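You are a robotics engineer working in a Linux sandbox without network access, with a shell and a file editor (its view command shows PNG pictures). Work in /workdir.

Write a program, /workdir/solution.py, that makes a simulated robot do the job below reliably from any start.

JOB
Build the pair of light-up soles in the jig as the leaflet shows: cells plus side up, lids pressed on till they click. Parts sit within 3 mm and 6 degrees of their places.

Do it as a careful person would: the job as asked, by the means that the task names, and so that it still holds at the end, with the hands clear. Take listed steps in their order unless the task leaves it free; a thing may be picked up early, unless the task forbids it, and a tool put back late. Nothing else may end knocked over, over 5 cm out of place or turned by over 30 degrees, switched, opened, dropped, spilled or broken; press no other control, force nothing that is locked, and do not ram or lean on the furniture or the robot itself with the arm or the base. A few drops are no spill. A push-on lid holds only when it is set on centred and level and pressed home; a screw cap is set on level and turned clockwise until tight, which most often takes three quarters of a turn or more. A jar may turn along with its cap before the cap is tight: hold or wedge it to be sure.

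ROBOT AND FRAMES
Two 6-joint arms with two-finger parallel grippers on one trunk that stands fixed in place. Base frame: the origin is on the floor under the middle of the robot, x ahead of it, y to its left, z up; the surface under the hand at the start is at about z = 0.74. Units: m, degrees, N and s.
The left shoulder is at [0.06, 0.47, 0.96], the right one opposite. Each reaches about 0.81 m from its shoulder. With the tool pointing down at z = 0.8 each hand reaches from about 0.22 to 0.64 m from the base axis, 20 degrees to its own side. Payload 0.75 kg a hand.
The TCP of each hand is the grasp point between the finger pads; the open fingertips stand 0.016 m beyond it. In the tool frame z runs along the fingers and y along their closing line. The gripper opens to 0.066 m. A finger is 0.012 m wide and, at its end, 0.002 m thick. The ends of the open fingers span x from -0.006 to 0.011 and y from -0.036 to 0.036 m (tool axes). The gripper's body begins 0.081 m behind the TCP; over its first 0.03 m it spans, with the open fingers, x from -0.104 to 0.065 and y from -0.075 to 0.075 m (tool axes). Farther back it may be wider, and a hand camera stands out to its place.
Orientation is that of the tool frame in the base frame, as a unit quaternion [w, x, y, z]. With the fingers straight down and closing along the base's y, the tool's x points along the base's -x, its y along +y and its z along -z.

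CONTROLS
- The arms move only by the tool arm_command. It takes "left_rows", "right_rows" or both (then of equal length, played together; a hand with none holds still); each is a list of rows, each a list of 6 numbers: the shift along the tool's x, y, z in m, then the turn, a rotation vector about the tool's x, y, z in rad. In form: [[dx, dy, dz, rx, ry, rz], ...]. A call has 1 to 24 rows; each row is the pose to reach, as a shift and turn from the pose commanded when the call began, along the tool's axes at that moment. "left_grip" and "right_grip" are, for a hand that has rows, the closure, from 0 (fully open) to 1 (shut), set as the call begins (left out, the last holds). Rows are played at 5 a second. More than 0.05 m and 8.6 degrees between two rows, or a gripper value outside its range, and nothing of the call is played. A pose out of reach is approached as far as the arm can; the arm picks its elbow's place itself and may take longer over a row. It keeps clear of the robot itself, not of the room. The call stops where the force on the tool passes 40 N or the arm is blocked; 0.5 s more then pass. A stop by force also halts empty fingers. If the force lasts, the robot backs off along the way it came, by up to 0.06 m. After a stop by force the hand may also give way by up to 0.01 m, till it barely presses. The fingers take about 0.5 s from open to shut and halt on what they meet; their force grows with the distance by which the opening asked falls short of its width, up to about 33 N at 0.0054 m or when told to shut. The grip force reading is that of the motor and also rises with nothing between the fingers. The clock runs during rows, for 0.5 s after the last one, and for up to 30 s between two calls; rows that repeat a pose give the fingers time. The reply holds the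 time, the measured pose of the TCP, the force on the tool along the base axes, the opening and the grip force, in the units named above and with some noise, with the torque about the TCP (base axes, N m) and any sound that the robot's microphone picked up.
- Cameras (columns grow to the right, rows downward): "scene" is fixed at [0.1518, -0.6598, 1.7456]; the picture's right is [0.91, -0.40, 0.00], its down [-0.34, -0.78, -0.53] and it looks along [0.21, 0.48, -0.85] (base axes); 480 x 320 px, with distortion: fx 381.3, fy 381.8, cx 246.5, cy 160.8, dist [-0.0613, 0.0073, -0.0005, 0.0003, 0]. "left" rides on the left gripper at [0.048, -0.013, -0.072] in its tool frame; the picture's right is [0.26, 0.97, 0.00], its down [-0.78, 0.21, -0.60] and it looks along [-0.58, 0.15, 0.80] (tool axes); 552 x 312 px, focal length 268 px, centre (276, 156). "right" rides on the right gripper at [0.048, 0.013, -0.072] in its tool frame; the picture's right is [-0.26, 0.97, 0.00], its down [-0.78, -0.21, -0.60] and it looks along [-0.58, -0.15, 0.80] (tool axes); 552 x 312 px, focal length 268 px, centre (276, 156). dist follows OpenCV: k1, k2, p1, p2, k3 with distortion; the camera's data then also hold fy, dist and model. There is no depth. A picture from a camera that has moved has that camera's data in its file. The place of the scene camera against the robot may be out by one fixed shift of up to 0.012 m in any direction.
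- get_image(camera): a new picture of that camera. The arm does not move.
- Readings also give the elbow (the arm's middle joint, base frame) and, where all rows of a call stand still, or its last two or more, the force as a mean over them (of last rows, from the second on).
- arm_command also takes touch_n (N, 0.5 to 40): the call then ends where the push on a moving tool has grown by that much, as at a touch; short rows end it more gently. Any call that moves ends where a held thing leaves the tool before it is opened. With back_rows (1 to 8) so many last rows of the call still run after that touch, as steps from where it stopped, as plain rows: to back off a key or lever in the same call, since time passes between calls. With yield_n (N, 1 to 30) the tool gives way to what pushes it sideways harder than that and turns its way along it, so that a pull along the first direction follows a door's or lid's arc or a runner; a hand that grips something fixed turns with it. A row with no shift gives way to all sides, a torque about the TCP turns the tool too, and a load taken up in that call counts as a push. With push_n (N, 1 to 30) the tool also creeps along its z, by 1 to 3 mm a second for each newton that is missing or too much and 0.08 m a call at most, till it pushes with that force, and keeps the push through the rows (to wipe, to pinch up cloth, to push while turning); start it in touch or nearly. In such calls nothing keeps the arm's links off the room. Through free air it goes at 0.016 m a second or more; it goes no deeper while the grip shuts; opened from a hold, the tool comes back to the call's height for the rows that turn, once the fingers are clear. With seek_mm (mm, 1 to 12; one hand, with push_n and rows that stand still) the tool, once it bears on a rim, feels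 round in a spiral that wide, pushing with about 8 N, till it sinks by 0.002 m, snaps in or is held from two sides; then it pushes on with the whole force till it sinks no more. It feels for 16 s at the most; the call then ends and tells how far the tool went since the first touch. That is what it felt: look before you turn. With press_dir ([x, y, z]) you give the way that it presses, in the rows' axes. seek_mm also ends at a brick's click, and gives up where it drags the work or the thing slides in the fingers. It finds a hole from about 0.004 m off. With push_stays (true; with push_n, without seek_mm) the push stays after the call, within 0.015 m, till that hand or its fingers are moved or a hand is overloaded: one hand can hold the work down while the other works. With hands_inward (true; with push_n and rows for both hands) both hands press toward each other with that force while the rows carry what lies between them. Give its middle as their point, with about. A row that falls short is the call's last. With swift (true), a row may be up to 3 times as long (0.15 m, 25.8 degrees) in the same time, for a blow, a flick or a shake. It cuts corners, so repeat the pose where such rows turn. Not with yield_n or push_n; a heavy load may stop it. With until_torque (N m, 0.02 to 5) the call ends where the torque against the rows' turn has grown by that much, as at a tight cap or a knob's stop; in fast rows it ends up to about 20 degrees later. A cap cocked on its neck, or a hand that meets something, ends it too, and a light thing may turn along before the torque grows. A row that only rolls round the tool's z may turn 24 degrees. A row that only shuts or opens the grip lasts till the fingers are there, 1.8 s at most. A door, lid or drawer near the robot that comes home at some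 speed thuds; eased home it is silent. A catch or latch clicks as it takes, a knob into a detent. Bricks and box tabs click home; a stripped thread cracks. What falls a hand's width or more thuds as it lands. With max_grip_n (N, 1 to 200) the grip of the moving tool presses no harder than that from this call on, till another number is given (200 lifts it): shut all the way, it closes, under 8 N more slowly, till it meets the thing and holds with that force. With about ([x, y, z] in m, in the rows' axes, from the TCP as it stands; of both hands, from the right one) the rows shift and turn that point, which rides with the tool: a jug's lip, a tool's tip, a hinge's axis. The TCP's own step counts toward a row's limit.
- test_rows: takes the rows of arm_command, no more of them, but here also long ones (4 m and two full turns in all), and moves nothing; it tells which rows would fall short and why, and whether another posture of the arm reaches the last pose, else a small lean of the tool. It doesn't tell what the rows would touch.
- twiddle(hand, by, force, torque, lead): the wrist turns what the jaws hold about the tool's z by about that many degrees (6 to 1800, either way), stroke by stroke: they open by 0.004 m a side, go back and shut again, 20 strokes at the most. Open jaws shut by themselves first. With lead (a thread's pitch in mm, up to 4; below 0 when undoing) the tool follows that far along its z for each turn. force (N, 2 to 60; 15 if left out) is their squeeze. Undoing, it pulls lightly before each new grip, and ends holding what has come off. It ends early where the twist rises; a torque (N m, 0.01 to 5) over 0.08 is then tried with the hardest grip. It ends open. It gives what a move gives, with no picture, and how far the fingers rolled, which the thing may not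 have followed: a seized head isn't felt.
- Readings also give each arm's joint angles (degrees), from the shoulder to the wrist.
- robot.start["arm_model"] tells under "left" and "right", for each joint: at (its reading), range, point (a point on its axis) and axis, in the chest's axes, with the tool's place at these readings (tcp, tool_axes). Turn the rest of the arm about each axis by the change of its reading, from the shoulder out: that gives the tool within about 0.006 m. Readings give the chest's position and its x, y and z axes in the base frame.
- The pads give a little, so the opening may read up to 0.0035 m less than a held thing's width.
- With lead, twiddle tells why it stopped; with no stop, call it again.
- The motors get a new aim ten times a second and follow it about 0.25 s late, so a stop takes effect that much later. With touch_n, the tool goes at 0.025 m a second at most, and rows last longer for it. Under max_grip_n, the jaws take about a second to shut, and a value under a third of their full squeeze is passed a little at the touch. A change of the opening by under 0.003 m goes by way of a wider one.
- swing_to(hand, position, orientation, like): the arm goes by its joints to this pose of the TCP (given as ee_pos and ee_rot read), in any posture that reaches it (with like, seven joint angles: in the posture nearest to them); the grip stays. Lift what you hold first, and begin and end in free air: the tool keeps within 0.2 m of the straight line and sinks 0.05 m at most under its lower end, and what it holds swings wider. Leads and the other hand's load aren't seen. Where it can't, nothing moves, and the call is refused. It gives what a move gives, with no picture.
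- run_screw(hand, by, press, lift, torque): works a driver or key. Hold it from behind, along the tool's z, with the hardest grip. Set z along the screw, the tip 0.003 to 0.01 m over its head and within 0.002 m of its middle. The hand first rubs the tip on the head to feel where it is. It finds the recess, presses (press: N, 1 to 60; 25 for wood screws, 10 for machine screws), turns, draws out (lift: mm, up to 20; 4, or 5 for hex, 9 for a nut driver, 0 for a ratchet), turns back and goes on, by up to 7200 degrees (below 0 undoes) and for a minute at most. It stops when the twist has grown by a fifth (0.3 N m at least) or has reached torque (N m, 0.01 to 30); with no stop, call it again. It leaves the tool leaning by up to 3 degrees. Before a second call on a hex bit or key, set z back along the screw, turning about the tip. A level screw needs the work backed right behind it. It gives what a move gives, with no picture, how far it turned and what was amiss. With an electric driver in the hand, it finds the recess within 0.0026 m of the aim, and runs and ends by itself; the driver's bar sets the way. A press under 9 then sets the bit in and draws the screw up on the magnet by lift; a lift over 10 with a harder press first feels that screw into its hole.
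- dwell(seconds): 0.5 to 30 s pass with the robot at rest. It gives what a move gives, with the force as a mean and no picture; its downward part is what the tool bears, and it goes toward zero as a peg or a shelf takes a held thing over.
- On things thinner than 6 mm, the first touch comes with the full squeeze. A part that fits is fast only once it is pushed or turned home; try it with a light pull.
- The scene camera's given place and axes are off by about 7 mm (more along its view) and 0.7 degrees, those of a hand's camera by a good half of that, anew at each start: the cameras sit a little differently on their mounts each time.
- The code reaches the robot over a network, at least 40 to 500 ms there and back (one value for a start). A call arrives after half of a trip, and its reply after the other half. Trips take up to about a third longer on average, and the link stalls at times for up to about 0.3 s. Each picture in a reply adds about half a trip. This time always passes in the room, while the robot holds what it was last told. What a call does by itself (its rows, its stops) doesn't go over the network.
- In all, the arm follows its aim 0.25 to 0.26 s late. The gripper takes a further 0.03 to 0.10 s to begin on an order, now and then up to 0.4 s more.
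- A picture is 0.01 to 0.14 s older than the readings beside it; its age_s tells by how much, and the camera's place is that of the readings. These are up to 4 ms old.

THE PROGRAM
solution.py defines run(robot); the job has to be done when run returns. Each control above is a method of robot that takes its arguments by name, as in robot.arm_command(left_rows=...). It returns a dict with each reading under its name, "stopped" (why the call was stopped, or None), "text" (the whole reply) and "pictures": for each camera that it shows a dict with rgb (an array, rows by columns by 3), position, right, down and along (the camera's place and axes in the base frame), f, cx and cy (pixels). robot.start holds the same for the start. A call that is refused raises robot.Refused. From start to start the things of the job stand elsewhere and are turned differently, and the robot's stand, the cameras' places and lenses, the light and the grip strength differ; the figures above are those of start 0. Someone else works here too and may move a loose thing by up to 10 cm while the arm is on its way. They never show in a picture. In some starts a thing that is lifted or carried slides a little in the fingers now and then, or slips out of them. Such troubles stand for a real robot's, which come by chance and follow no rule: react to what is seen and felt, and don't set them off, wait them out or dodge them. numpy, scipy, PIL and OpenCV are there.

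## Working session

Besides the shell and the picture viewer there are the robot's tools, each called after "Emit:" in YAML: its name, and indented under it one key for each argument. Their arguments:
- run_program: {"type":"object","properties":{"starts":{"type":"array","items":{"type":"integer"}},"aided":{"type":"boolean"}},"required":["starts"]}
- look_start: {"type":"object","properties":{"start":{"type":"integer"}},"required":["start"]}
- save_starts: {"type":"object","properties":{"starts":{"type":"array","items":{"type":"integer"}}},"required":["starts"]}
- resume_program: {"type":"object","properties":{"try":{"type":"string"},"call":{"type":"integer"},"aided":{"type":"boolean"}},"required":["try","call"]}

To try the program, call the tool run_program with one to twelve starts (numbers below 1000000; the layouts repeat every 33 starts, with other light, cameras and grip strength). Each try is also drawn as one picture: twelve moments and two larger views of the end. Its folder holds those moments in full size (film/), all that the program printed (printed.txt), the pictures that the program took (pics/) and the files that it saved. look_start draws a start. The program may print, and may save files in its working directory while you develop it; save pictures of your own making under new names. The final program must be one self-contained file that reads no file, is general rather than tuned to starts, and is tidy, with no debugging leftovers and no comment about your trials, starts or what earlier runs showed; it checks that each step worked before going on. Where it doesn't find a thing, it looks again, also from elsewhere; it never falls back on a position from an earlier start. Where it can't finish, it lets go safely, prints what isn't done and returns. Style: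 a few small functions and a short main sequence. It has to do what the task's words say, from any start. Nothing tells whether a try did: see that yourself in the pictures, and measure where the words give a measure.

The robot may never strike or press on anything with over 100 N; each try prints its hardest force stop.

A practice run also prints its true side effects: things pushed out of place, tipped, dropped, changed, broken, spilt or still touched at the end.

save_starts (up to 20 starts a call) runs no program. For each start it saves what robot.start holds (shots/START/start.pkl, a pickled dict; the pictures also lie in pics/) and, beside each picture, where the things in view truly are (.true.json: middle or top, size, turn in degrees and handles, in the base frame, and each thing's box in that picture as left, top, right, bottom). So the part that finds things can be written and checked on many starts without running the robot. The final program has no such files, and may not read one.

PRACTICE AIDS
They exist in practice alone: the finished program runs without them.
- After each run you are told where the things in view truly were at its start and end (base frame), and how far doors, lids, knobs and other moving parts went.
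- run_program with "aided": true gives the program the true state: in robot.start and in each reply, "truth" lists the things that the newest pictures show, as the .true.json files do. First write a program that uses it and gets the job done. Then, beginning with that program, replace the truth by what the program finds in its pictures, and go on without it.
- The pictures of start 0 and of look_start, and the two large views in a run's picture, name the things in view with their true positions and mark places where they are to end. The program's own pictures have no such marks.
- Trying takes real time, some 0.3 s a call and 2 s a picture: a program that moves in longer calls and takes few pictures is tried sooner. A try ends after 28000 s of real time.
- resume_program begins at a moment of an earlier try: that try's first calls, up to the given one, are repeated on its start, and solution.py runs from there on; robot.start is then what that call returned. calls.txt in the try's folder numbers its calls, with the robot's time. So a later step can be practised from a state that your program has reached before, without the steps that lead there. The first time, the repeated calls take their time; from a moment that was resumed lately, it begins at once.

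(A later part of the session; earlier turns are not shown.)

```bash
cd /workdir && cat dev/src/a_base.py dev/src/b_see.py
```

```text
"""Builds the pair of light-up soles in the jig.

The hand cameras find the parts by their outlines, and the same pictures calibrate the arms.
Lengths are in mm, angles in radians unless named degrees, poses are 4 x 4 matrices.
"""
from collections import namedtuple
from functools import cache

import cv2
import numpy as np
from scipy.interpolate import CubicSpline
from scipy.ndimage import gaussian_filter1d
from scipy.spatial import cKDTree
from scipy.spatial.transform import Rotation

TABLE = 740.0
X, Y, Z = np.eye(3)
norm, rad = np.linalg.norm, np.radians


class Trouble(Exception):
    """A step that can't be carried through."""


class Slipped(Exception):
    """The part is no longer in the fingers as it was."""


# ---------------------------------------------------------------- poses

def pose(shift=(0, 0, 0), turn=(0, 0, 0)):
    shift, turn = np.broadcast_arrays(np.array(shift, float), np.array(turn, float))
    T = np.zeros(shift.shape[:-1] + (4, 4))
    T[..., :3, :3] = Rotation.from_rotvec(turn.reshape(-1, 3).copy()).as_matrix().reshape(T[..., :3, :3].shape)
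    T[..., :3, 3], T[..., 3, 3] = shift, 1
    return T


def spin(axis, angle):
    return pose(turn=np.multiply.outer(angle, axis))


def inv(T):
    return np.linalg.inv(T)


def twist(T):
    return np.r_[T[:3, 3], Rotation.from_matrix(T[:3, :3]).as_rotvec()]


def untwist(d):
    return pose(d[:3], d[3:])


def carry(T, points):
    return points @ np.swapaxes(T[..., :3, :3], -1, -2) + T[..., None, :3, 3]


def adjoint(T):
    """Takes a small twist in the frame T to the frame in which T is given."""
    R = T[:3, :3]
    return np.block([[R, np.cross(T[:3, 3], R.T).T], [0 * R, R]])


def yaw_of(T):
    return np.arctan2(T[1, 0], T[0, 0])


def level(T, z):
    return pose((T[0, 3], T[1, 3], z), yaw_of(T) * Z)


def raised(T, height):
    return pose(np.multiply.outer(height, Z)) @ T


def at_height(curve, z):
    return np.c_[curve, np.broadcast_to(z, len(curve))]


# ---------------------------------------------------------------- the parts' drawings

def normals(curve):
    t = np.roll(curve, -1, 0) - np.roll(curve, 1, 0)
    return np.c_[t[:, 1], -t[:, 0]] / np.maximum(norm(t, axis=1), 1e-9)[:, None]


def evenly(curve, step=1.5):
    ring = np.vstack([curve, curve[:1]])
    s = np.r_[0, np.cumsum(norm(np.diff(ring, axis=0), axis=1))]
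    at = np.linspace(0, s[-1], max(8, int(s[-1] / step)), endpoint=False)
    return np.c_[np.interp(at, s, ring[:, 0]), np.interp(at, s, ring[:, 1])]


def spline(knots, step=1.5):
    ring = np.array(knots + knots[:1])
    s = np.r_[0, np.cumsum(norm(np.diff(ring, axis=0), axis=1))]
    return evenly(CubicSpline(s, ring, bc_type="periodic")(np.linspace(0, s[-1], 900, endpoint=False)), step)


def rounded(width, length, radius, step=1.5):
    a = (np.arange(120) + 0.5) * np.pi / 60
    way = np.c_[np.cos(a), np.sin(a)]
    return evenly(radius * way + np.sign(way) * [width / 2 - radius, length / 2 - radius], step)


def circle(diameter):
    return rounded(diameter, diameter, diameter / 2)


def grown(curve, by):
    return curve + by * normals(curve)


# Outlines of the left sole: x to the right, y toward the toe.
SOLE = spline([(-11.8, 88.2), (-27, 69.1), (-35.5, 30.9), (-29.1, -23.6), (-26.9, -57.3), (-20.2, -83.7), (-15.3, -88.6),
               (17.1, -88), (26.8, -60.9), (26.6, -21.9), (28.3, -1.7), (32.7, 19.1), (22.6, 83.3), (12.2, 91.9)], 3)
POCKETS = {
    "toe cushion": ((-0.1, 68.2), spline([(24.8, -6.6), (25, -3.3), (24.3, -1), (7.7, 18.1), (-8.9, 13.8), (-20.2, -0.3),
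                                          (-24.6, -11.1), (-25.1, -14), (-23, -17.7), (-19.3, -18.4), (-17.2, -18),
                                          (20.1, -9.7), (22, -9.1)])),
    "ball cushion": ((-0.3, 30.4), spline([(25.8, 17.4), (22.7, 19), (19.9, 18.7), (9.1, 16.3), (-20.3, 9.7), (-25.9, 7.2),
                                           (-27.1, 1.9), (-27.2, -1.6), (-26.6, -12.1), (-24.9, -17.6), (-21.9, -18.9),
                                           (-18.7, -18.5), (20.9, -9.7), (23.1, -9), (25.1, -7.3), (26.1, -3.7),
                                           (27.2, 11.9)])),
    "shank": ((0.3, -13), rounded(17.6, 41.4, 4.1)),
    "heel light": ((0.45, -59), rounded(32.3, 38.3, 4.9)),
}
JIG_POCKET = np.array([-52.2, -0.25])
GAP = 0.8
LETTERS = {1: [[(-2.9, 4.6), (-2.9, -4.3), (3.4, -4.3)]],
           -1: [[(-3, -4.3), (-3, 3.8), (1.5, 3.8), (2.9, 1.9), (1.5, -0.3), (-3, -0.3)], [(0.3, -0.3), (3, -4.3)]]}


class Shape:
    """A part as a prism, with the edges that a camera sees. The tint grows from the surroundings to the part."""

    def __init__(self, rim, height, tint, holes=(), foot=0.0, side=1):
        def mirrored(curve):
            return (curve * [side, 1])[::side]

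        self.rim, self.height, self.tint, self.foot = mirrored(rim), height, np.array(tint, float), foot
        self.holes = [mirrored(hole) for hole in holes]
        edges = [(self.rim, height, 1, 0), (self.rim, foot, 1, 1)] + [(hole, height, -1, 2) for hole in self.holes]
        self.points = np.vstack([at_height(curve, z) for curve, z, _, _ in edges])
        self.normals = np.vstack([at_height(sign * normals(curve), 0) for curve, _, sign, _ in edges])
        self.group = np.concatenate([np.full(len(curve), group) for curve, _, _, group in edges])
        self.hull = self.points[self.group < 2][::3]
        self.radius = norm(self.rim, axis=1).max()
        self.step = norm(self.rim[1] - self.rim[0])


def drawings(side):
    inlay = {kind: grown(curve, -GAP) for kind, (_, curve) in POCKETS.items()}
    tray = grown(SOLE, 4.74) + JIG_POCKET
    parts = {
        "jig": (rounded(223.5, 229.5, 0.3, 4), 12.8, (1, 0.3, 0), [tray, (tray * [-1, 1])[::-1]]),
        "outsole": (grown(SOLE, 3.74), 14, (1, 0, -0.8), [grown(SOLE, 0.83)]),
        "midsole": (SOLE, 18.05, (1, 1, 1), [curve + at for at, curve in POCKETS.values()]),
        "toe cushion": (inlay["toe cushion"], 9, (1, 1, -2)),
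        "ball cushion": (inlay["ball cushion"], 9, (-1.3, 0, 1)),
        "shank": (inlay["shank"], 5.5, (-1, -1, -1)),
        "heel light": (grown(inlay["heel light"], 0.1), 16.5, (-1, 2, -0.8), [circle(21.55)]),
        "lid": (circle(25.3), 9.2, (2, -1, -1), (), 3.8),
        "cell": (circle(19.8), 3.1, (0, 0, 0)),
        "cell rest": (circle(39.3), 3.3, (0, 0, 0)),
    }
    return {kind: Shape(*args, side=side) for kind, args in parts.items()}


SHAPES = {side: drawings(side) for side in (1, -1)}
HANDED = ("outsole", "midsole", "toe cushion", "ball cushion")
REST_HEIGHT = 16.0

# ---------------------------------------------------------------- the arm and its hand

UPPER, FORE, WRIST, CRANK = 305.8, 300.0, 199.7, rad(11.22)
LOW, HIGH = rad([-170, -100, 21, -170, 8, -170]), rad([170, 67, 170, 170, 121, 170])
OPEN = 66.0
# A finger's outline at its tip: x, distance outward from the pad's edge, z.
FINGER_EDGE = np.array([(13.8, 14.3, -12.6), (8.3, 0.3, 16.7), (-1.7, -0.1, 15.7), (-11.9, 2.7, -12.6)])
FINGER_PIECES = [np.array([(8.3, 0.3, 16.7), (-1.7, -0.1, 15.7), (18, 24, -33), (18, 4.5, -33), (-26, 6.5, -52)]),
                 np.array([(x, y, z) for x, z in ((18, -29), (23, -36), (24, -45), (-20, -45)) for y in (4.5, 27)] +
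                          [(x, y, z) for x, z in ((17, -62), (-30, -80)) for y in (7, 45)])]


def finger(points, sign, width):
    return np.c_[points[:, 0], sign * (width / 2 + points[:, 1]), points[:, 2]]


def shoulder(side):
    return np.array([60, 470 * side, 960.0])


def forward(side, q):
    q = np.moveaxis(q, -1, 0)
    T = pose(shoulder(side)) @ spin(Z, q[0]) @ spin(Y, q[1] + CRANK) @ pose(UPPER * Z) @ spin(Y, q[2] - CRANK)
    return T @ pose(FORE * Z) @ spin(Z, q[3]) @ spin(Y, q[4]) @ spin(Z, q[5]) @ pose(WRIST * Z)


def inverse(side, T):
    w = T[..., :3, 3] - WRIST * T[..., :3, 2] - shoulder(side)
    d = np.minimum(norm(w, axis=-1), UPPER + FORE - 0.01)
    heading = np.arctan2(w[..., 1], w[..., 0])
    upper = np.arctan2(norm(w[..., :2], axis=-1), w[..., 2])
    upper = upper - np.arccos(np.clip((UPPER ** 2 + d * d - FORE ** 2) / (2 * UPPER * d), -1, 1))
    bend = np.arccos(np.clip((d * d - UPPER ** 2 - FORE ** 2) / (2 * UPPER * FORE), -1, 1))
    M = spin(Y, -upper - bend) @ spin(Z, -heading) @ T
    return np.stack([heading, upper - CRANK, bend + CRANK, np.arctan2(M[..., 1, 2], M[..., 0, 2]),
                     np.arccos(np.clip(M[..., 2, 2], -1, 1)), np.arctan2(M[..., 2, 1], -M[..., 2, 0])], -1)


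def joint_margin(q):
    return np.minimum(q - LOW, HIGH - q).min(-1)


def picture_pose(picture):
    T = pose(1000 * np.array(picture["position"]))
    T[:3, :3] = Rotation.from_matrix(np.array([picture[k] for k in ("right", "down", "along")]).T).as_matrix()
    return T


def tool_pose(reply, name):
    w, x, y, z = reply[name + "_ee_rot"]
    return pose(1000 * np.array(reply[name + "_ee_pos"]), Rotation.from_quat([x, y, z, w]).as_rotvec())


def given_mount(side):
    right, along = np.array([0.257 * side, 0.9665, 0]), np.array([-0.576, 0.153 * side, 0.803])
    return picture_pose(dict(position=(0.048, -0.013 * side, -0.072), right=right, down=np.cross(along, right), along=along))


# ---------------------------------------------------------------- pictures

MAT = np.array([115.0, 133.0, 148.0])


class View:
    """One picture of a hand camera, white-balanced on the mat, with the fingers masked."""

    def __init__(self, picture, mount, width):
        self.f, self.centre = picture["f"], np.array([picture["cx"], picture["cy"]]) - 0.5
        self.rgb = np.array(picture["rgb"], np.float32)
        self.size = np.array(self.rgb.shape[1::-1])
        self.camera, self.arm = None, None
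        self.fingers = self.mask([carry(inv(mount), finger(piece, sign, width))
                                  for sign in (1, -1) for piece in FINGER_PIECES], 4)
        soft = cv2.GaussianBlur(self.rgb, (0, 0), 1) + 8
        chroma = np.log(soft / MAT)
        like_mat = (np.ptp(chroma, axis=2) < 0.17) & (abs(chroma[..., 1]) < 0.5) & ~self.fingers
        gain = (MAT + 8) / np.median(soft[like_mat], axis=0) if like_mat.mean() > 0.1 else np.ones(3)
        self.rgb *= np.float32(gain)
        soft *= np.float32(gain)
        self.light = soft[..., 1]
        self.red, self.blue = np.log(soft[..., 0] / self.light), np.log(soft[..., 2] / self.light)
        self.grey = (abs(self.red) < 0.13) & (abs(self.blue) < 0.12) & (self.blue - self.red < 0.12)
        self.mat = (abs(self.red + 0.16) < 0.1) & (abs(self.blue - 0.11) < 0.08) & ~self.grey & ~self.fingers

    def pixels(self, points):
        return self.f * points[..., :2] / np.maximum(points[..., 2:], 3) + self.centre

    def on_plane(self, pixels, z):
        rays = np.c_[(pixels - self.centre) / self.f, np.ones(len(pixels))] @ self.camera[:3, :3].T
        return self.camera[:2, 3] + rays[:, :2] * ((z - self.camera[2, 3]) / np.minimum(rays[:, 2], -1e-3))[:, None]

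    def mask(self, bodies, margin):
        mask = np.zeros(self.rgb.shape[:2], np.uint8)
        for points in bodies:
            if points[:, 2].min() > -25:
                cv2.fillConvexPoly(mask, cv2.convexHull(self.pixels(points).round().astype(np.int32)), 1)
        return cv2.dilate(mask, np.ones((2 * margin + 1,) * 2, np.uint8)) > 0

    def shows(self, pixels, hidden):
        at = np.clip(pixels, 0, self.size - 1).round().astype(int)
        return ((pixels > 3) & (pixels < self.size - 4)).all(-1) & ~hidden[at[..., 1], at[..., 0]]

    def sample(self, pixels):
        return cv2.remap(self.rgb, np.float32(pixels), None, cv2.INTER_CUBIC, borderMode=cv2.BORDER_REPLICATE)

    def edges(self, pixels, across, tint, reach):
        """Offsets along `across` to the nearest strong fall of the tint, and how strong that is."""
        steps = np.arange(-reach - 1.5, reach + 1.6, 0.5)
        line, along = pixels[:, None] + steps[:, None] * across[:, None], across[:, None, ::-1] * [1, -1]
        colours = sum(self.sample(line + k * along) for k in (-1, 0, 1)) / 3
        fall = (colours[:, :-4] - colours[:, 4:] + colours[:, 1:-3] - colours[:, 3:-1]) / 3
        strength = norm(fall, axis=2) * (fall @ tint >= 0)
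        middle = strength[:, 1:-1]
        peaks = np.sqrt(middle) * (middle >= strength[:, :-2]) * (middle > strength[:, 2:])
        best = (peaks * np.exp(-(steps[3:-3] / reach) ** 2)).argmax(1)
        a, b, c = (strength[np.arange(len(best)), best + k] for k in range(3))
        shift = np.clip(0.25 * (a - c) / np.minimum(a - 2 * b + c, -1e-6), -0.5, 0.5)
        return steps[3:-3][best] + shift, b * (peaks.max(1) > 0)

    def patches(self, kind):
        """Masks of the pixels that have the colour of this kind of part."""
        red, blue, light, grey = self.red, self.blue, self.light, self.grey
        return {
            "jig": lambda: [grey & (light < 105), grey & (light < 135)],
            "outsole": lambda: [(red > 0.3) & (blue < -0.25 * red)],
            "midsole": lambda: [grey & (light > 170), grey & (light > 205)],
            "toe cushion": lambda: [(blue < -0.35) & (abs(red - 0.1) < 0.2)],
            "ball cushion": lambda: [(blue - red > 0.47) & (blue > 0.14)],
            "shank": lambda: [(grey & (light < 130)) | (light < 60)],
            "heel light": lambda: [(red < -0.05) & (blue < -0.02) & (red + blue < -0.17)],
            "lid": lambda: [(red > 0.22) & (blue > -0.3 * red)],
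            "cell": lambda: [grey],
            "cell rest": lambda: [grey],
        }[kind]()


def fit(view, shape, T, spread, start=None, hidden=None, groups=(0, 1, 2), reaches=(6, 4, 2.5, 2)):
    """Fits a shape's edges to a picture. T (in the camera's frame) and the covariance `spread` are what is known.

    Returns the twist from T to the fitted pose, its covariance, the share of edges found and their number.
    """
    hidden = view.fingers if hidden is None else hidden
    known = inv(np.pad(spread, (0, 1)) + np.diag([1e-4] * 3 + [1e-9] * 3 + [0.3 ** 2]))
    d = np.zeros(7) if start is None else np.r_[twist(inv(T) @ start), 0]
    for reach in reaches:
        M = T @ untwist(d[:6])
        points, outward = carry(M, shape.points), shape.normals @ M[:3, :3].T
        pixels = view.pixels(points)
        facing = -np.sum(points * outward, 1) / norm(points, axis=1)
        wall = facing * (shape.height - shape.foot) * view.f / points[:, 2].clip(3)
        use = view.shows(pixels, hidden) & (points[:, 2] > 30) & np.isin(shape.group, groups)
        use &= (shape.group != 1) | (wall > 3)
        if shape.tint.max() < 0:
            use &= (shape.group != 0) | (wall < 1)
        if use.sum() < 12:
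            return d[:6], spread, 0.0, 0
        points, outward, pixels = points[use], outward[use], pixels[use]
        along = view.pixels(points + 0.1 * np.cross(M[:3, 2], outward)) - pixels
        across = along[:, ::-1] * [-1, 1] / norm(along, axis=1)[:, None]
        offset, strength = view.edges(pixels, across, shape.tint, reach)
        slope = np.c_[across, -np.sum(across * points[:, :2], 1) / points[:, 2]] * view.f / points[:, 2:] @ M[:3, :3]
        J = np.c_[slope, np.cross(shape.points[use], slope), np.ones(len(slope))]
        trust = np.clip((strength - 2) / 10, 0, 1) * np.minimum(1, 2.5 * shape.step * norm(along, axis=1))
        trust *= np.where(shape.group[use] == 1, 0.3, 1)
        step = np.r_[np.zeros(6), d[6]]
        for scale in (0.7, 0.4, 0.3, 0.3):
            weight = trust / (1 + ((offset - J @ step) / (scale * reach)) ** 2) ** 2 / (0.4 * reach) ** 2
            H = known + J.T @ (J * weight[:, None])
            step = np.linalg.solve(H, J.T @ (weight * offset) - known @ np.r_[d[:6], 0])
        d = np.r_[twist(untwist(d[:6]) @ untwist(step[:6])), step[6]]
    found = np.exp(-((offset - J @ step) / 0.9) ** 2) * (strength > 4)
    return d[:6], inv(H)[:6, :6], np.average(found, weights=np.where(shape.group[use] == 1, 0.3, 1)), len(found)


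def blobs(view, kind, z):
    """Outlines, laid on the plane where they belong, of the patches that have a part's colour and size."""
    shape = SHAPES[1][kind]
    area = cv2.contourArea(np.float32((shape.holes[0] if kind == "jig" else shape.rim)))
    masks = [cv2.morphologyEx(np.uint8(m & ~view.fingers), cv2.MORPH_OPEN, np.ones((3, 3), np.uint8)) for m in view.patches(kind)]
    near_fingers = cv2.dilate(np.uint8(view.fingers), np.ones((5, 5), np.uint8)) > 0
    for contour in [c for mask in masks for c in cv2.findContours(mask, cv2.RETR_CCOMP, cv2.CHAIN_APPROX_NONE)[0]]:
        if len(contour) < 24 or cv2.contourArea(contour, oriented=True) > 0:
            continue
        pixels = gaussian_filter1d(contour[:, 0].astype(float), 1.5, axis=0, mode="wrap")
        top = view.on_plane(pixels, z + shape.height)
        toward = view.camera[:2, 3] - top
        steep = norm(toward, axis=1).max() < 1.7 * (view.camera[2, 3] - z)
        if steep and 0.35 < cv2.contourArea(np.float32(top)) / area < 2.8:
            outward = normals(top)
            if kind not in ("jig", "midsole"):
                near = np.sum(outward * toward, 1) > 0
                top[near] = view.on_plane(pixels[near], z + shape.foot)
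            use = np.flatnonzero(view.shows(pixels, near_fingers))
            around = (pixels - 5 * normals(pixels))[use]
            on_mat = kind == "jig" or z > TABLE + 1 or np.sum(view.shows(around, ~view.mat)) > 0.5 * len(use)
            if len(use) > 0.55 * len(pixels) and on_mat:
                use = use[::max(1, len(use) // 50)]
                yield top[use] @ [1, 1j], outward[use] @ [1, 1j]


def alignments(rim, points, outward, count):
    """The best ways (misfit, place, yaw) to lay an outline on points, which are given as complex numbers."""
    tree, model, model_out = cKDTree(rim), rim @ [1, 1j], normals(rim) @ [1, 1j]
    slack = 1.5 + np.ptp(rim) / 45

    def nearest(place, turn):
        local = (points - place[:, None]) / turn[:, None]
        gaps, index = tree.query(np.stack([local.real, local.imag], -1))
        return np.minimum(gaps / slack / 2, 1).mean(1), model[index], 1 / (1 + (gaps / slack) ** 2)

    seeds = np.arange(3) * len(points) // 3
    turn = (outward[seeds, None] / model_out[::2]).ravel()
    place = (points[seeds, None] - turn.reshape(3, -1) * model[::2]).ravel()
    for keep in (30, 30, 20, 20, 14, 14, 14, 14, 14, 14):
        misfit, near, weight = nearest(place, turn)
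        best = np.argsort(misfit)[:keep]
        misfit, near, weight = misfit[best], near[best], weight[best] / weight[best].sum(1)[:, None]
        here, there = weight @ points, np.sum(weight * near, 1)
        turn = np.exp(1j * np.angle(np.sum(weight * (points - here[:, None]) * np.conj(near - there[:, None]), 1)))
        place = here - turn * there
    found = []
    for m, p, t in zip(misfit, place, turn):
        if m < 0.55 and all(abs(t - np.exp(1j * yaw)) > 0.4 for _, _, yaw in found):
            found.append((m, p, np.angle(t)))
    return found[:count]


def coloured(view, kind, shape, T):
    """The share of a ring just inside a part's outline that has the part's colour."""
    ring = grown(shape.holes[0], -8) if kind == "jig" else grown(shape.rim, -1.6)
    pixels = view.pixels(carry(inv(view.camera) @ T, at_height(ring, shape.height)))
    other = view.fingers | ~np.any(view.patches(kind), axis=0)
    return view.shows(pixels, other).sum() / max(1, view.shows(pixels, view.fingers).sum())


def mark_match(view, M, shape, strokes):
    """How well dark strokes show in the middle of a part's top."""
    grid = np.stack(np.meshgrid(*[np.arange(-7.5, 7.6, 0.5)] * 2), -1).reshape(-1, 2)
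    patch = view.sample(view.pixels(carry(M, at_height(grid, shape.height))).reshape(31, 31, 2)).sum(2)
    mark = np.zeros((25, 25), np.uint8)
    cv2.polylines(mark, [np.int32(np.round((np.array(s) * 2 + 12) * 8)) for s in strokes], False, 255, 2, cv2.LINE_AA, 3)
    return cv2.matchTemplate(-patch, cv2.GaussianBlur(np.float32(mark), (0, 0), 1), cv2.TM_CCOEFF_NORMED).max()


def fit_mount(views, mount, width):
    """Where the camera truly sits, from the outline of the open fingers in pictures with differing backgrounds."""
    view = views[0]
    view.rgb = np.max([v.rgb for v in views], axis=0)
    grey = cv2.GaussianBlur(view.rgb.mean(2).clip(50, 100), (0, 0), 1.5)
    ends = np.array([finger(FINGER_EDGE, sign, width) for sign in (1, -1)])
    ways = np.repeat(np.diff(ends, axis=1).reshape(-1, 3), 12, 0)
    points = np.repeat(ends[:, :3].reshape(-1, 3), 12, 0) + np.tile(np.linspace(0.12, 0.88, 12), 6)[:, None] * ways
    points, ways = carry(inv(mount), points), ways @ mount[:3, :3]
    along = view.pixels(points + 0.01 * ways) - view.pixels(points)
    across = along[:, ::-1] * [-1, 1] * np.repeat([1, -1], 36)[:, None] / norm(along, axis=1)[:, None]
    shifts = np.mgrid[-10:10.1:0.8, -10:10.1:0.8, -24:24.1:1.5].reshape(3, -1).T
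    pixels = view.pixels(points + shifts[:, None])
    outside, inside = (cv2.remap(grey, np.float32(pixels + k * across), None, cv2.INTER_LINEAR) for k in (2.5, -2.5))
    M = pose(shifts[np.argmax((outside - inside).sum(1))])
    known = np.diag(1 / np.r_[8, 8, 8, rad([0.3, 0.3, 0.3])] ** 2)
    for reach in (4, 3, 2, 2):
        P = carry(M, points)
        offset, strength = view.edges(view.pixels(P), across, -np.ones(3), reach)
        slope = np.c_[across, -np.sum(across * P[:, :2], 1) / P[:, 2]] * view.f / P[:, 2:]
        J, weight = np.c_[slope, np.cross(P, slope)], (strength > 6) / (1 + (3 * offset / reach) ** 2)
        M = untwist(np.linalg.solve(known + J.T @ (J * weight[:, None]), J.T @ (weight * offset) - known @ twist(M))) @ M
    return mount @ inv(M), np.mean((abs(offset) < 0.7) & (strength > 6))
```

```bash
cd /workdir && cat dev/src/c_world.py dev/src/d_plan.py
```

```text
# ---------------------------------------------------------------- what is known of the room and the arms

# An arm's errors: the joints' offsets, the tool's, and a part that holds only near one pose.
LOCAL_DOUBT = np.r_[0.4, 0.4, 0.4, rad([0.1, 0.1, 0.1])]
ARM_DOUBT = np.r_[rad([1, 0.5, 1.3, 2.2, 2.5, 2.6]), 0.6, 0.6, 1, rad([0.35, 0.35, 0.2]), LOCAL_DOUBT]
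ARM_DRIFT = np.r_[rad([0.01, 0.01, 0.02, 0.03, 0.03, 0.03]), np.zeros(6)]
LYING = np.r_[40, 40, 0.15, 0.002, 0.002, 0.5]
TURNS = {"shank": (0, 180), "heel light": (0, 180)} | dict.fromkeys(("cell", "cell rest", "lid"), range(0, 360, 10))


class Thing:
    def __init__(self, kind, side):
        self.kind, self.side, self.T = kind, side, None
        self.slot, self.seat, self.local, self.fitted, self.score = None, None, None, False, 0.0

    @property
    def shape(self):
        return SHAPES[self.side][self.kind]

    @property
    def top(self):
        return (self.T @ pose(self.shape.height * Z))[:3, 3]

    @property
    def goal(self):
        return self.seat.T @ self.local

    @property
    def depth(self):
        """How far the part goes into its seat."""
        return self.seat.shape.height - self.local[2, 3]

    def proud(self, T):
        """How far the highest point of the part's foot is from home, with the part at T."""
        return carry(inv(self.goal) @ T, at_height(self.shape.rim, 0))[:, 2].max()

    def stack(self):
        return [self] + (self.seat.stack() if self.seat else [])

    def alike(self, T):
        """The poses in which the part looks the same as in T."""
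        return T @ spin(Z, rad(np.array(TURNS.get(self.kind, (0,)), float)))

    def nearest(self, T):
        return max(self.alike(T), key=lambda M: M[:3, 0] @ self.T[:3, 0])


class World:
    """A Kalman filter over the arms' reading errors and the things' poses."""

    def __init__(self):
        self.errors = np.zeros(36)
        self.P = np.diag(np.r_[ARM_DOUBT, ARM_DOUBT] ** 2)
        self.things, self.last = [], {1: np.zeros(6), -1: np.zeros(6)}

    @staticmethod
    def slots(side):
        return np.arange(18) + (0 if side > 0 else 18)

    def hand(self, side, q, errors=None):
        e = self.errors[self.slots(side)] if errors is None else errors
        return forward(side, q + e[..., :6]) @ pose(e[..., 6:9] + e[..., 12:15], e[..., 9:12] + e[..., 15:])

    def joints(self, side, T):
        e = self.errors[self.slots(side)]
        return inverse(side, T @ inv(untwist(e[6:12] + e[12:]))) - e[:6]

    def all(self, kind):
        return [t for t in self.things if t.kind == kind]

    def put(self, thing, T, doubt=LYING):
        """Enters a thing, or forgets all that was known of its place."""
        if thing.slot is None:
            thing.slot, self.P = len(self.P) + np.arange(6), np.pad(self.P, (0, 6))
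        if thing not in self.things:
            self.things.append(thing)
        thing.T = T
        self.P[thing.slot], self.P[:, thing.slot] = 0, 0
        self.P[thing.slot, thing.slot] = doubt ** 2

    def loosen(self, thing, by):
        self.P[thing.slot, thing.slot] += np.r_[by, by, 0, 0, 0, by / thing.shape.radius] ** 2

    def begin(self, view, arm, q):
        """Makes this the newest picture."""
        slots = self.slots(arm.side)
        kept = np.ones(len(self.P))
        kept[slots[12:]] = 0.8 * np.exp(-norm(q - self.last[arm.side]) / rad(15))
        self.errors *= kept[:36]
        self.P *= np.outer(kept, kept)
        self.P[slots, slots] += np.r_[ARM_DRIFT ** 2, (1 - kept[slots[12:]] ** 2) * LOCAL_DOUBT ** 2]
        hands = self.hand(arm.side, q, self.errors[slots] + 1e-4 * np.eye(19, 18))
        view.slopes = np.array([twist(inv(hands[-1]) @ T) for T in hands[:-1]]).T / 1e-4
        view.arm, view.q, self.last[arm.side] = arm, q, q
        self.locate(view)

    def locate(self, view):
        view.hand = self.hand(view.arm.side, view.q)
        view.camera = view.hand @ view.arm.mount

    def slopes(self, view, T, slot=None):
        """How the pose at which the camera sees a thing changes with the filter's state."""
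        H = np.zeros((6, len(self.P)))
        H[:, self.slots(view.arm.side)] = -adjoint(inv(T) @ view.hand) @ view.slopes
        if slot is not None:
            H[:, slot] = np.eye(6)
        return H

    def trial(self, view, shape, T, doubt=LYING, **options):
        """Fits a shape near the pose T without learning from it. Returns the pose, the share found and the count."""
        H = self.slopes(view, T)
        d, _, share, count = fit(view, shape, inv(view.camera) @ T, H @ self.P @ H.T + np.diag(doubt ** 2), **options)
        return T @ untwist(d), share, count

    def hidden(self, view, thing, T):
        """What the fingers, their load, the things at least as high as this one and the rim of its seat hide."""
        seen, top = inv(view.camera), T[2, 3] + thing.shape.height
        bodies = [carry(seen @ t.T, t.shape.hull) for t in self.things
                  if t not in thing.stack() and t is not view.arm.load and t.top[2] > top - 5 and t.kind != "jig"
                  and norm(t.top - T[:3, 3]) < t.shape.radius + thing.shape.radius + 30]
        if view.arm.load:
            bodies.append(carry(inv(view.arm.mount) @ view.arm.hold, view.arm.load.shape.hull))
        hidden = view.fingers | view.mask(bodies, 3)
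        if thing.seat and top < thing.seat.top[2] - 0.8:
            opening = at_height(grown(thing.shape.rim, GAP - 0.4), thing.depth)
            hidden |= ~view.mask([carry(seen @ thing.goal, opening)], 0)
        return hidden

    def observe(self, view, thing, start=None, enough=0.4, **options):
        """Learns from a thing's edges in the newest picture. Tells whether it was seen where it could be."""
        H = self.slopes(view, thing.T, thing.slot)
        spread, seen = H @ self.P @ H.T, inv(view.camera)
        blur = view.f * np.sqrt(np.trace(spread[:3, :3])) / norm(thing.top - view.camera[:3, 3])
        options.setdefault("reaches", np.geomspace(np.clip(3 * blur, 4, 15), 2, 4 + 2 * (blur > 2.5)))
        options.setdefault("groups", (0, 2) if thing.seat else (0, 1, 2))
        start = thing.T if start is None else start
        d, after, share, count = fit(view, thing.shape, seen @ thing.T, spread, seen @ start,
                                     self.hidden(view, thing, start), **options)
        surprise = d @ np.linalg.solve(spread, d)
        view.notes = getattr(view, "notes", "") + f" {thing.kind}:{share:.2f}/{count}/{surprise:.0f}" * (count > 0)  #DEV
        if share < 0.55 or count < enough * min(150, len(thing.shape.rim)) or surprise > 40:
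            return False
        gain = self.P @ H.T @ inv(spread)
        change = gain @ d
        self.P -= gain @ (spread - after) @ gain.T
        self.P = (self.P + self.P.T) / 2
        self.errors += change[:36]
        for t in self.things:
            t.T = t.T @ untwist(change[t.slot])
        self.locate(view)
        return True

    def sightings(self, view, kind, z=TABLE):
        """The parts of a kind that lie flat in the picture, as (score, side, pose)."""
        taken = []
        for points, outward in list(blobs(view, kind, z)):
            options = []
            if any(abs(points.mean() - at) < 0.5 * SHAPES[1][kind].radius for at in taken):
                continue
            for side in (1, -1) if kind in HANDED + ("jig",) else (1,):
                shape = SHAPES[side][kind]
                count = 2 if kind in HANDED else 1
                options += [(m, side, p, yaw) for m, p, yaw in
                            alignments(shape.holes[0] if kind == "jig" else shape.rim, points, outward, count)]
            found = []
            for misfit, side, place, yaw in sorted(options, key=lambda o: o[0]):
                if misfit < min(o[0] for o in options) + 0.12:
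                    side = 1 if kind == "jig" else side
                    shape = SHAPES[side][kind]
                    T, score, count = self.trial(view, shape, pose((place.real, place.imag, z), yaw * Z),
                                                 reaches=(8, 6, 4, 2.5, 2))
                    if score > 0.55 and count > 0.5 * len(shape.rim) and coloured(view, kind, shape, T) > 0.7:
                        if "cushion" in kind:
                            score += mark_match(view, inv(view.camera) @ T, shape, LETTERS[side])
                        found.append((score, side, T))
            if found:
                best = max(found, key=lambda f: f[0])
                taken += [best[2][:2, 3] @ [1, 1j]] * int(best[0] > 0.75)
                yield best


    def notice(self, view, kind, z=TABLE):
        """Enters the loose parts of a kind that the picture shows. Returns them."""
        seen = []
        for score, side, T in list(self.sightings(view, kind, z)):
            others = self.all("cell rest") * (kind == "shank") + self.all("jig") * (kind != "jig")
            if any(cv2.pointPolygonTest(np.float32(t.shape.rim), (inv(t.T) @ T)[:2, 3], True) > -5 for t in others):
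                continue
            near = [t for t in self.all(kind) if not t.seat and t is not view.arm.load
                    and norm(t.T[:2, 3] - T[:2, 3]) < 20 + t.shape.radius]
            thing = min(near, key=lambda t: norm(t.T[:2, 3] - T[:2, 3])) if near else Thing(kind, side)
            if thing in seen:
                continue
            T = thing.nearest(T) if near else T
            if not (near and side == thing.side and self.observe(view, thing, T, reaches=(3, 2))):
                if score < thing.score - 0.15:
                    continue
                thing.side, thing.score = side, score
                self.put(thing, level(T, z))
                self.observe(view, thing, T, reaches=(3, 2))
            thing.score = max(thing.score, score)
            seen.append(thing)
        return seen

# ---------------------------------------------------------------- room to move, grasps and routes

CELL = 2.5
GRID = np.stack(np.meshgrid(np.arange(0, 1000, CELL), np.arange(-850, 850, CELL), indexing="ij"), -1)
STAND_FRONT, STAND_TOP = 178, 835
DOWN = spin(Y, np.pi)
BODY = np.array([(x, y, z) for x in (-104, -50, 0, 65) for y in (-75, 0, 75) for z in (-81, -125)] +
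                [(x, y, z) for x in (30, 66) for y in (-35, 35) for z in (-62,)] +
                [(x, y, z) for x in (-50, 50) for y in (-50, 50) for z in (-200,)], float)
FINGER_SKIN = np.array([(8, 0, 16), (-2, 0, 16), (8, 3, 15), (-2, 3, 15), (11, 8, 3), (-7, 8, 3), (14, 15, -12),
                        (-12, 15, -12), (24, 27, -36), (-20, 27, -36), (24, 4, -36), (-20, 4, -36)], float)
# How far below a part's top the fingertips go.
DEPTHS = {"outsole": 7.5, "midsole": 6.5, "toe cushion": 5, "ball cushion": 5, "shank": 3, "heel light": 6,
          "cell": 2.3, "lid": 3.8}
Grasp = namedtuple("Grasp", "T width opening cost")
Leg = namedtuple("Leg", "side grasp target last")


def chords(kind, side):
    """Lines along which the fingers can close on a part: (cost, middle, span), with points as complex numbers."""
    shape = SHAPES[side][kind]
    edge = np.isin(shape.group, (0, 2) if "sole" in kind else (0,))
    points, outward = shape.points[edge, :2] @ [1, 1j], shape.normals[edge, :2] @ [1, 1j]
    i, j = np.triu_indices(len(points), 1)
    span, middle = points[i] - points[j], (points[i] + points[j]) / 2
    slant = np.maximum(abs(np.angle(outward[i] / span)), abs(np.angle(-outward[j] / span)))
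    wall = abs(span) < 13
    outer = (shape.group[edge][i] == 0) & (shape.group[edge][j] == 0)
    cost = (slant / rad(14)) ** 2 + (abs(middle) / 0.8 / shape.radius) ** 2 + 0.8 * wall + (abs(span) - 61).clip(0) / 3
    found = []
    for k in sorted(np.flatnonzero((slant < rad(13)) & (wall | outer) & (abs(span) < OPEN - 3)), key=cost.__getitem__):
        if all(abs(middle[k] - m) > 22 or abs(np.sin(np.angle(span[k] / s))) > 0.24 for _, m, s in found):
            found.append((cost[k], middle[k], span[k]))
    return found


def hands_at(point, angles):
    """Poses with the fingertips at a point, closing along these angles and leaning about that line, and the leans' costs."""
    angle, flip, lean = (a.ravel() for a in np.meshgrid(angles, (0, 180), np.arange(-42, 43, 6)))
    turns = spin(Z, angle + rad(flip - 90)) @ spin(Y, rad(lean)) @ DOWN
    a, b = np.moveaxis(carry(turns, FINGER_EDGE[1:3] * [1, 0, 1]), 1, 0)
    touch = a + np.clip(0.5 + (lean[:, None] - 6) / 50, 0.15, 0.85) * (b - a)
    touch[:, 2] = np.minimum(a[:, 2], b[:, 2])
    return pose(point - touch) @ turns, ((lean - 6) / 22) ** 2


@cache
def grasps(kind, side):
    """All the ways to hold a part, in its frame, as one Grasp of arrays."""
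    found = []
    for cost, middle, span in chords(kind, side):
        width = abs(span)
        shallow = kind == "midsole" and width < 13
        z = SHAPES[side][kind].height - (4.6 if shallow else DEPTHS[kind])
        found += [(T, width, min(OPEN, width + 14), cost + 1.5 * shallow + lean * (1 + 2 * shallow))
                  for T, lean in zip(*hands_at(np.array([middle.real, middle.imag, z]), [np.angle(span)]))]
    return Grasp(*map(np.array, zip(*found)))


def skin(width):
    half = FINGER_SKIN + np.multiply.outer(width, Y / 2)[..., None, :]
    return np.concatenate([half, half * [1, -1, 1]], -2)


def lookup(grid, points):
    at = np.clip(np.round((points[..., :2] - GRID[0, 0]) / CELL), 0, np.array(grid.shape) - 1).astype(int)
    return grid[at[..., 0], at[..., 1]]


def area(T, *curves):
    mask = np.zeros(GRID.shape[:2], np.uint8)
    for curve in curves:
        at = (carry(T, curve)[:, :2] - GRID[0, 0]) / CELL
        cv2.fillPoly(mask, [np.int32(at[:, ::-1].round())], 1)
    return mask > 0


def footprint(thing, margin=0.0):
    return area(thing.T, *(at_height(grown(thing.shape.rim, margin), z) for z in (0, thing.shape.height)))


def disc(radius):
    return cv2.getStructuringElement(cv2.MORPH_ELLIPSE, (2 * int(radius / CELL) + 1,) * 2)


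class Room:
    """Heights of what the hand must stay above, and where the mat is free."""

    def __init__(self, world):
        self.world = world
        self.mat = np.zeros(GRID.shape[:2], bool)
        self.fixed = np.where(GRID[..., 0] > 610, 1010.0, TABLE + 40)

    def note(self, view):
        points = carry(inv(view.camera), at_height(GRID.reshape(-1, 2), TABLE))
        self.mat |= (view.shows(view.pixels(points), ~view.mat) & (points[:, 2] > 50)).reshape(self.mat.shape)

    def settle(self, jig):
        """Whatever is neither mat nor a part, beside or behind the jig, counts as tall."""
        for thing in self.world.things:
            self.mat |= footprint(thing, 20)
        self.mat = cv2.morphologyEx(np.uint8(self.mat), cv2.MORPH_CLOSE, disc(25)) > 0
        beyond = GRID[..., 0] - jig.T[0, 3]
        depth = cv2.distanceTransform(np.uint8(~self.mat & (beyond > 130)), cv2.DIST_L2, 3) * CELL
        self.fixed = TABLE + np.where(depth > 0, np.minimum(70 + 1.8 * depth, 275), 0)

    def heights(self, skip=None):
        """Two maps: a close one for the fingers and a wide one for the rest of the hand."""
        close = np.where(GRID[..., 0] < STAND_FRONT, STAND_TOP, self.fixed).astype(np.float32)
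        for thing in self.world.things:
            if thing is not skip:
                close = np.where(footprint(thing, 1), np.maximum(close, np.float32(thing.top[2])), close)
        return close, cv2.dilate(close, disc(8))

    def free_spots(self, thing):
        """Poses in which a part can be put down with room around it: on the mat, or resting level on the work."""
        ground = np.where(self.mat & (self.fixed <= TABLE) & (GRID[..., 0] > STAND_FRONT), TABLE, 2000).astype(np.float32)
        for t in sorted(self.world.things, key=lambda t: t.top[2]):
            if t.kind == "jig" or t.seat and "sole" in t.kind:
                ground[footprint(t)] = t.top[2]
                ground[area(t.T, *(at_height(grown(hole, -1.5), 0) for hole in t.shape.holes))] -= 5
            elif t is not thing:
                ground[footprint(t)] = 2000
        x, y, yaw = np.mgrid[220:700:20, -440:441:25, 0:360:360 if thing.kind in ("cell", "lid") else 20].reshape(3, -1)
        spots = pose(np.c_[x, y, 0 * x], np.outer(rad(yaw), Z))
        inner = at_height(np.r_[thing.shape.rim[::4], thing.shape.rim[::6] / 2], 0)
        z = lookup(cv2.dilate(ground, disc(14)), carry(spots, inner)).max(1)
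        spots, z = spots[z < 2000], z[z < 2000]
        borne = lookup(ground, carry(spots, at_height(thing.shape.rim, 0))) > z[:, None] - 1
        reach = thing.shape.rim @ circle(8)[::2].T
        firm = np.all([(borne & (r > 0.3 * r.max())).any(1) for r in reach.T], axis=0)
        return raised(spots, z)[firm if "sole" in thing.kind else borne.all(1)]


def clearance(heights, T, points):
    points = carry(T, points)
    return (points[..., 2] - lookup(heights, points)).min(-1)


def strain(world, side, heights, T, width, sink=1.5):
    """How awkward hand poses are, with the way down to them; infinite where they can't be taken.

    The fingers may lie up to `sink` too low, for a part that drops the last of its way.
    """
    margin = np.minimum(joint_margin(world.joints(side, T)), joint_margin(world.joints(side, raised(T, 45))))
    cost, reached = np.full(margin.shape, np.inf), margin > 0
    low = -clearance(heights[0], T[reached], skin(np.broadcast_to(width, margin.shape)[reached]))
    free = (clearance(heights[1], T[reached], BODY) > 6) & (low < sink)
    cost[reached] = np.where(free, 0.8 * np.exp(-margin[reached] / rad(8)) + low.clip(0) / 8, np.inf)
    return cost


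def route(room, thing, goal):
    """The cheapest way to get a part to its goal: one leg, or two with a stop on the mat between them."""
    world, heights, options = room.world, room.heights(thing), grasps(thing.kind, thing.side)
    goals, count = thing.alike(goal), len(options.cost)
    sink = DEPTHS[thing.kind] + 8 * (thing.kind in ("cell", "heel light"))
    starts = np.concatenate([options.cost + strain(world, side, heights, thing.T @ options.T, options.opening)
                             for side in (1, -1)])
    ends = np.hstack([options.cost + strain(world, side, heights, goals[:, None] @ options.T, options.width + 4, sink)
                      for side in (1, -1)])

    def leg(k, spot=None):
        target = goals[ends[:, k].argmin()] if spot is None else spot
        return Leg(1 if k < count else -1, Grasp(*(field[k % count] for field in options)), target, spot is None)

    def at_spots(costs):
        best = [k for half in (0, count) for k in half + np.argsort(costs[half:half + count])[:12]]
        table = np.array([costs[k] + 0.5 * strain(world, l.side, heights, spots @ l.grasp.T, l.grasp.opening)
                          if costs[k] < np.inf else np.full(len(spots), np.inf) for k, l in zip(best, map(leg, best))])
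        return table.min(0), np.array(best)[table.argmin(0)]

    direct = 0.3 * starts + ends.min(0)
    if direct.min() > 2.5:
        spots = room.free_spots(thing)
        (first, givers), (second, takers) = at_spots(0.4 * starts), at_spots(1.3 * ends.min(0))
        costs = 1.2 + first + second + norm(spots[:, :2, 3] - goal[:2, 3], axis=1) / 2000 + 0.5 * (spots[:, 2, 3] > TABLE + 1)
        if costs.min(initial=np.inf) < direct.min():
            i = costs.argmin()
            return [leg(givers[i], spots[i]), leg(takers[i])]
    return [leg(direct.argmin())] if direct.min() < np.inf else []
```

```bash
cd /workdir && cat dev/src/e_arm.py
```

```text
# ---------------------------------------------------------------- moving an arm

# A joint comes to rest this far past its command under the arm's weight, and this far short of it by friction.
SAG, FRICTION = rad([0, 0.45, -0.1, 0, 0.1, 0]), rad([0.05, 0.9, 0.45, 0.45, 0.5, 0.25])
CRUISE = TABLE + 70
SLIP = np.r_[0.3, 0.2, 0.3, rad([0.8, 1.5, 0.5])]
log = note = print  #DEV


def lead(change):
    return FRICTION * np.tanh(change / rad(0.3)) - SAG


def between(q0, q1, step):
    """Even steps of the joints, none of which takes the hand farther than a row may."""
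    T = forward(1, np.linspace(q0, q1, 13))
    moves = np.array([twist(inv(a) @ b) for a, b in zip(T, T[1:])])
    count = 12 * max(norm(moves[:, :3], axis=1).max() / step, norm(moves[:, 3:], axis=1).max() / 0.13)
    return list(np.linspace(q0, q1, int(count) + 2)[1:])


class Arm:
    def __init__(self, robot, room, side):
        self.robot, self.room, self.world, self.side = robot, room, room.world, side
        self.name = "left" if side > 0 else "right"
        self.mount, self.load, self.hold, self.grasped = given_mount(side), None, None, None
        self.read(robot.start)
        self.aim, self.bias, self.gain = self.q, np.zeros(6), 1
        self.home = pose((320, 470 * side, 930)) @ DOWN

    def read(self, reply):
        self.q = inverse(self.side, tool_pose(reply, self.name))
        self.width = 1000 * reply[self.name + "_gripper_width"]

    @property
    def T(self):
        return self.world.hand(self.side, self.q)

    def play(self, stops, width=None, **options):
        """Sends the joints through these stops, the fingers going to `width` first. Returns the last reply."""
        path = [q for a, b in zip([self.aim] + stops, stops) for q in between(a, b, 32 if self.load else 46)]
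        if width is not None:
            options[self.name + "_grip"] = float(1 - np.clip(width / OPEN, 0, 1))
        while path:
            rows = np.array([twist(T) for T in inv(forward(self.side, self.aim)) @ forward(self.side, np.array(path[:24]))])
            count = np.argmax(np.r_[norm(rows[:, 3:], axis=1), 9] > 1.6)
            options[self.name + "_rows"] = (rows[:count] * np.r_[[0.001] * 3, 1, 1, 1]).tolist()
            reply = self.robot.arm_command(**options)
            self.read(reply)
            self.aim, path = path[count - 1], path[count:]
            if reply["stopped"] or "short" in reply["text"]:
                self.aim = self.q
                if self.load and "left the tool" in reply["text"]:
                    raise Slipped
                break
        return reply

    def grip(self, width):
        self.play([self.aim] * 3, width)

    def glide(self, T, sure=True):
        """Goes down to a pose ever more slowly and learns the joints' lag, unless it may have met something."""
        goal = self.world.joints(self.side, T)
        change, length = goal - self.q, norm(T[:3, 3] - self.T[:3, 3]) + 0.1
        left = [length]
        while left[-1] > 0:
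            left.append(max(0, left[-1] - np.clip(left[-1] / 3.5, 1.2, 14)))
        self.play([goal - change * s / length + lead(change) + self.bias for s in left[1:] + [0, 0]])
        note('glide', self.side, sure, goal, change, self.aim, self.q, self.load and self.load.kind)  #DEV
        if sure or self.T[2, 3] < T[2, 3] + 1.5:
            self.bias = np.clip(self.bias + self.gain * (goal - self.q), -rad(2.5), rad(2.5))
            self.gain = 0.5

    def trace(self, poses, rows):
        """Goes through poses in so many rows each, making up for the joints' friction."""
        stops = [self.q] + [self.world.joints(self.side, T) for T in poses]
        return self.play([q + lead(b - a) + self.bias for a, b, n in zip(stops, stops[1:], rows)
                          for q in np.linspace(a, b, n + 1)[1:]])

    def rise(self, height):
        """Goes straight up, the first bit slowly."""
        goals = self.world.joints(self.side, raised(self.T, np.minimum([2, 6, 14, 30, height, height], height)))
        self.play(list(goals + lead(goals[-1] - self.q) + self.bias))

    def lowest(self):
        """Points of the fingers and their load, in the hand's frame."""
        return np.vstack([skin(self.width)] + ([carry(self.hold, self.load.shape.hull)] if self.load else []))

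    def travel(self, T, width=None):
        """Goes to a pose in free air, over everything that is known."""
        heights, points = self.room.heights(self.load)[1], self.lowest()
        climb = CRUISE - 10 - carry(self.T, points)[:, 2].min()
        if climb > 8:
            self.rise(climb + 10)
        ends = np.array([self.T, T])
        above = [list(self.world.joints(self.side, raised(ends, height))) for height in (40, 90)]
        inward = [self.world.joints(self.side, pose((x - 1) * (ends[:, :3, 3] - shoulder(self.side)) * [1, 1, 0] + 60 * Z) @ ends)
                  for x in (0.85, 0.6)]
        goal, home = self.world.joints(self.side, np.array([T, self.home]))

        def room_along(stops):
            path = np.array([q for a, b in zip([self.q] + stops, stops) for q in between(a, b, 25)])
            hands = self.world.hand(self.side, path)
            room = np.minimum(clearance(heights, hands, points), clearance(heights, hands, BODY))
            return min(room[:-1].min(initial=22), 22) - 100 * (joint_margin(path).min() < -0.02)

        ways = [[]] + above + [list(way) for way in inward] + [[above[0][0], home, above[0][1]]]
        stops = max((way + [goal] for way in ways), key=room_along)
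        stops[-1] = goal + lead(goal - ([self.q] + stops)[-2]) + self.bias
        self.play(stops + stops[-1:], width)
        self.gain = 0.8
        if norm(self.T[:3, 3] - T[:3, 3]) > 40:
            raise Trouble(f"the {self.name} arm can't get where it must")

    def picture(self):
        picture = self.robot.get_image(camera=self.name)["pictures"][self.name]
        self.q = inverse(self.side, picture_pose(picture) @ inv(given_mount(self.side)))
        return picture, self.q

    def view(self, picture, q):
        view = View(picture, self.mount, self.width)
        self.world.begin(view, self, q)
        return view

    def look(self):
        view = self.view(*self.picture())
        if self.load and not self.follow(view):
            raise Slipped
        return view

    def follow(self, view):
        """Finds how the load sits in the fingers now."""
        about, fits = adjoint(inv(self.grasped) @ pose(13 * Z)), []
        for scale, reaches in ((1, (4, 2.5, 2)), (6, (7, 4, 2.5, 2)), (12, (16, 11, 7, 4, 2.5, 2))):
            spread = about @ np.diag((scale * SLIP) ** 2) @ about.T
            d, _, share, _ = fit(view, self.load.shape, inv(self.mount) @ self.grasped, spread, reaches=reaches)
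            fits.append((share - 0.012 * scale, scale, d))
        share, scale, d = max(fits, key=lambda f: f[0])
        log('follow', scale, np.array([100 * f[0] for f in fits]), deg(inv(about) @ d))  #DEV
        if share < 0.45:
            return False
        self.hold = self.grasped @ untwist(d)
        if scale > 1:
            self.grasped = self.hold
        return True

    def viewpoint(self, point, distance, unlike=None):
        """The handiest pose that shows a point from about above, and how awkward it is."""
        heading = np.arctan2(*(point - shoulder(self.side))[1::-1])
        aside, lean, roll = rad(np.mgrid[-30:31:30, -24:49:12, 0:360:30].reshape(3, -1))
        turns = spin(Z, heading + aside) @ spin(Y, -lean) @ DOWN @ spin(Z, roll)
        aimed = self.mount[:3] @ np.r_[0, -0.15 * distance, distance, 1]
        T = pose(point - turns[:, :3, :3] @ aimed) @ turns
        sight = (point - (T @ self.mount)[:, :3, 3]) / distance
        costs = strain(self.world, self.side, self.room.heights(), T, OPEN, -40) + 3 * np.sum(sight[:, :2] ** 2, 1)
        costs += 0.25 * norm(self.world.joints(self.side, T) - self.q, axis=1)
        if unlike is not None:
            costs += 2 * np.exp(-(norm(sight - (point - unlike.camera[:3, 3]) / distance, axis=1) / 0.4) ** 2)
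        return T[costs.argmin()], costs.min()
```

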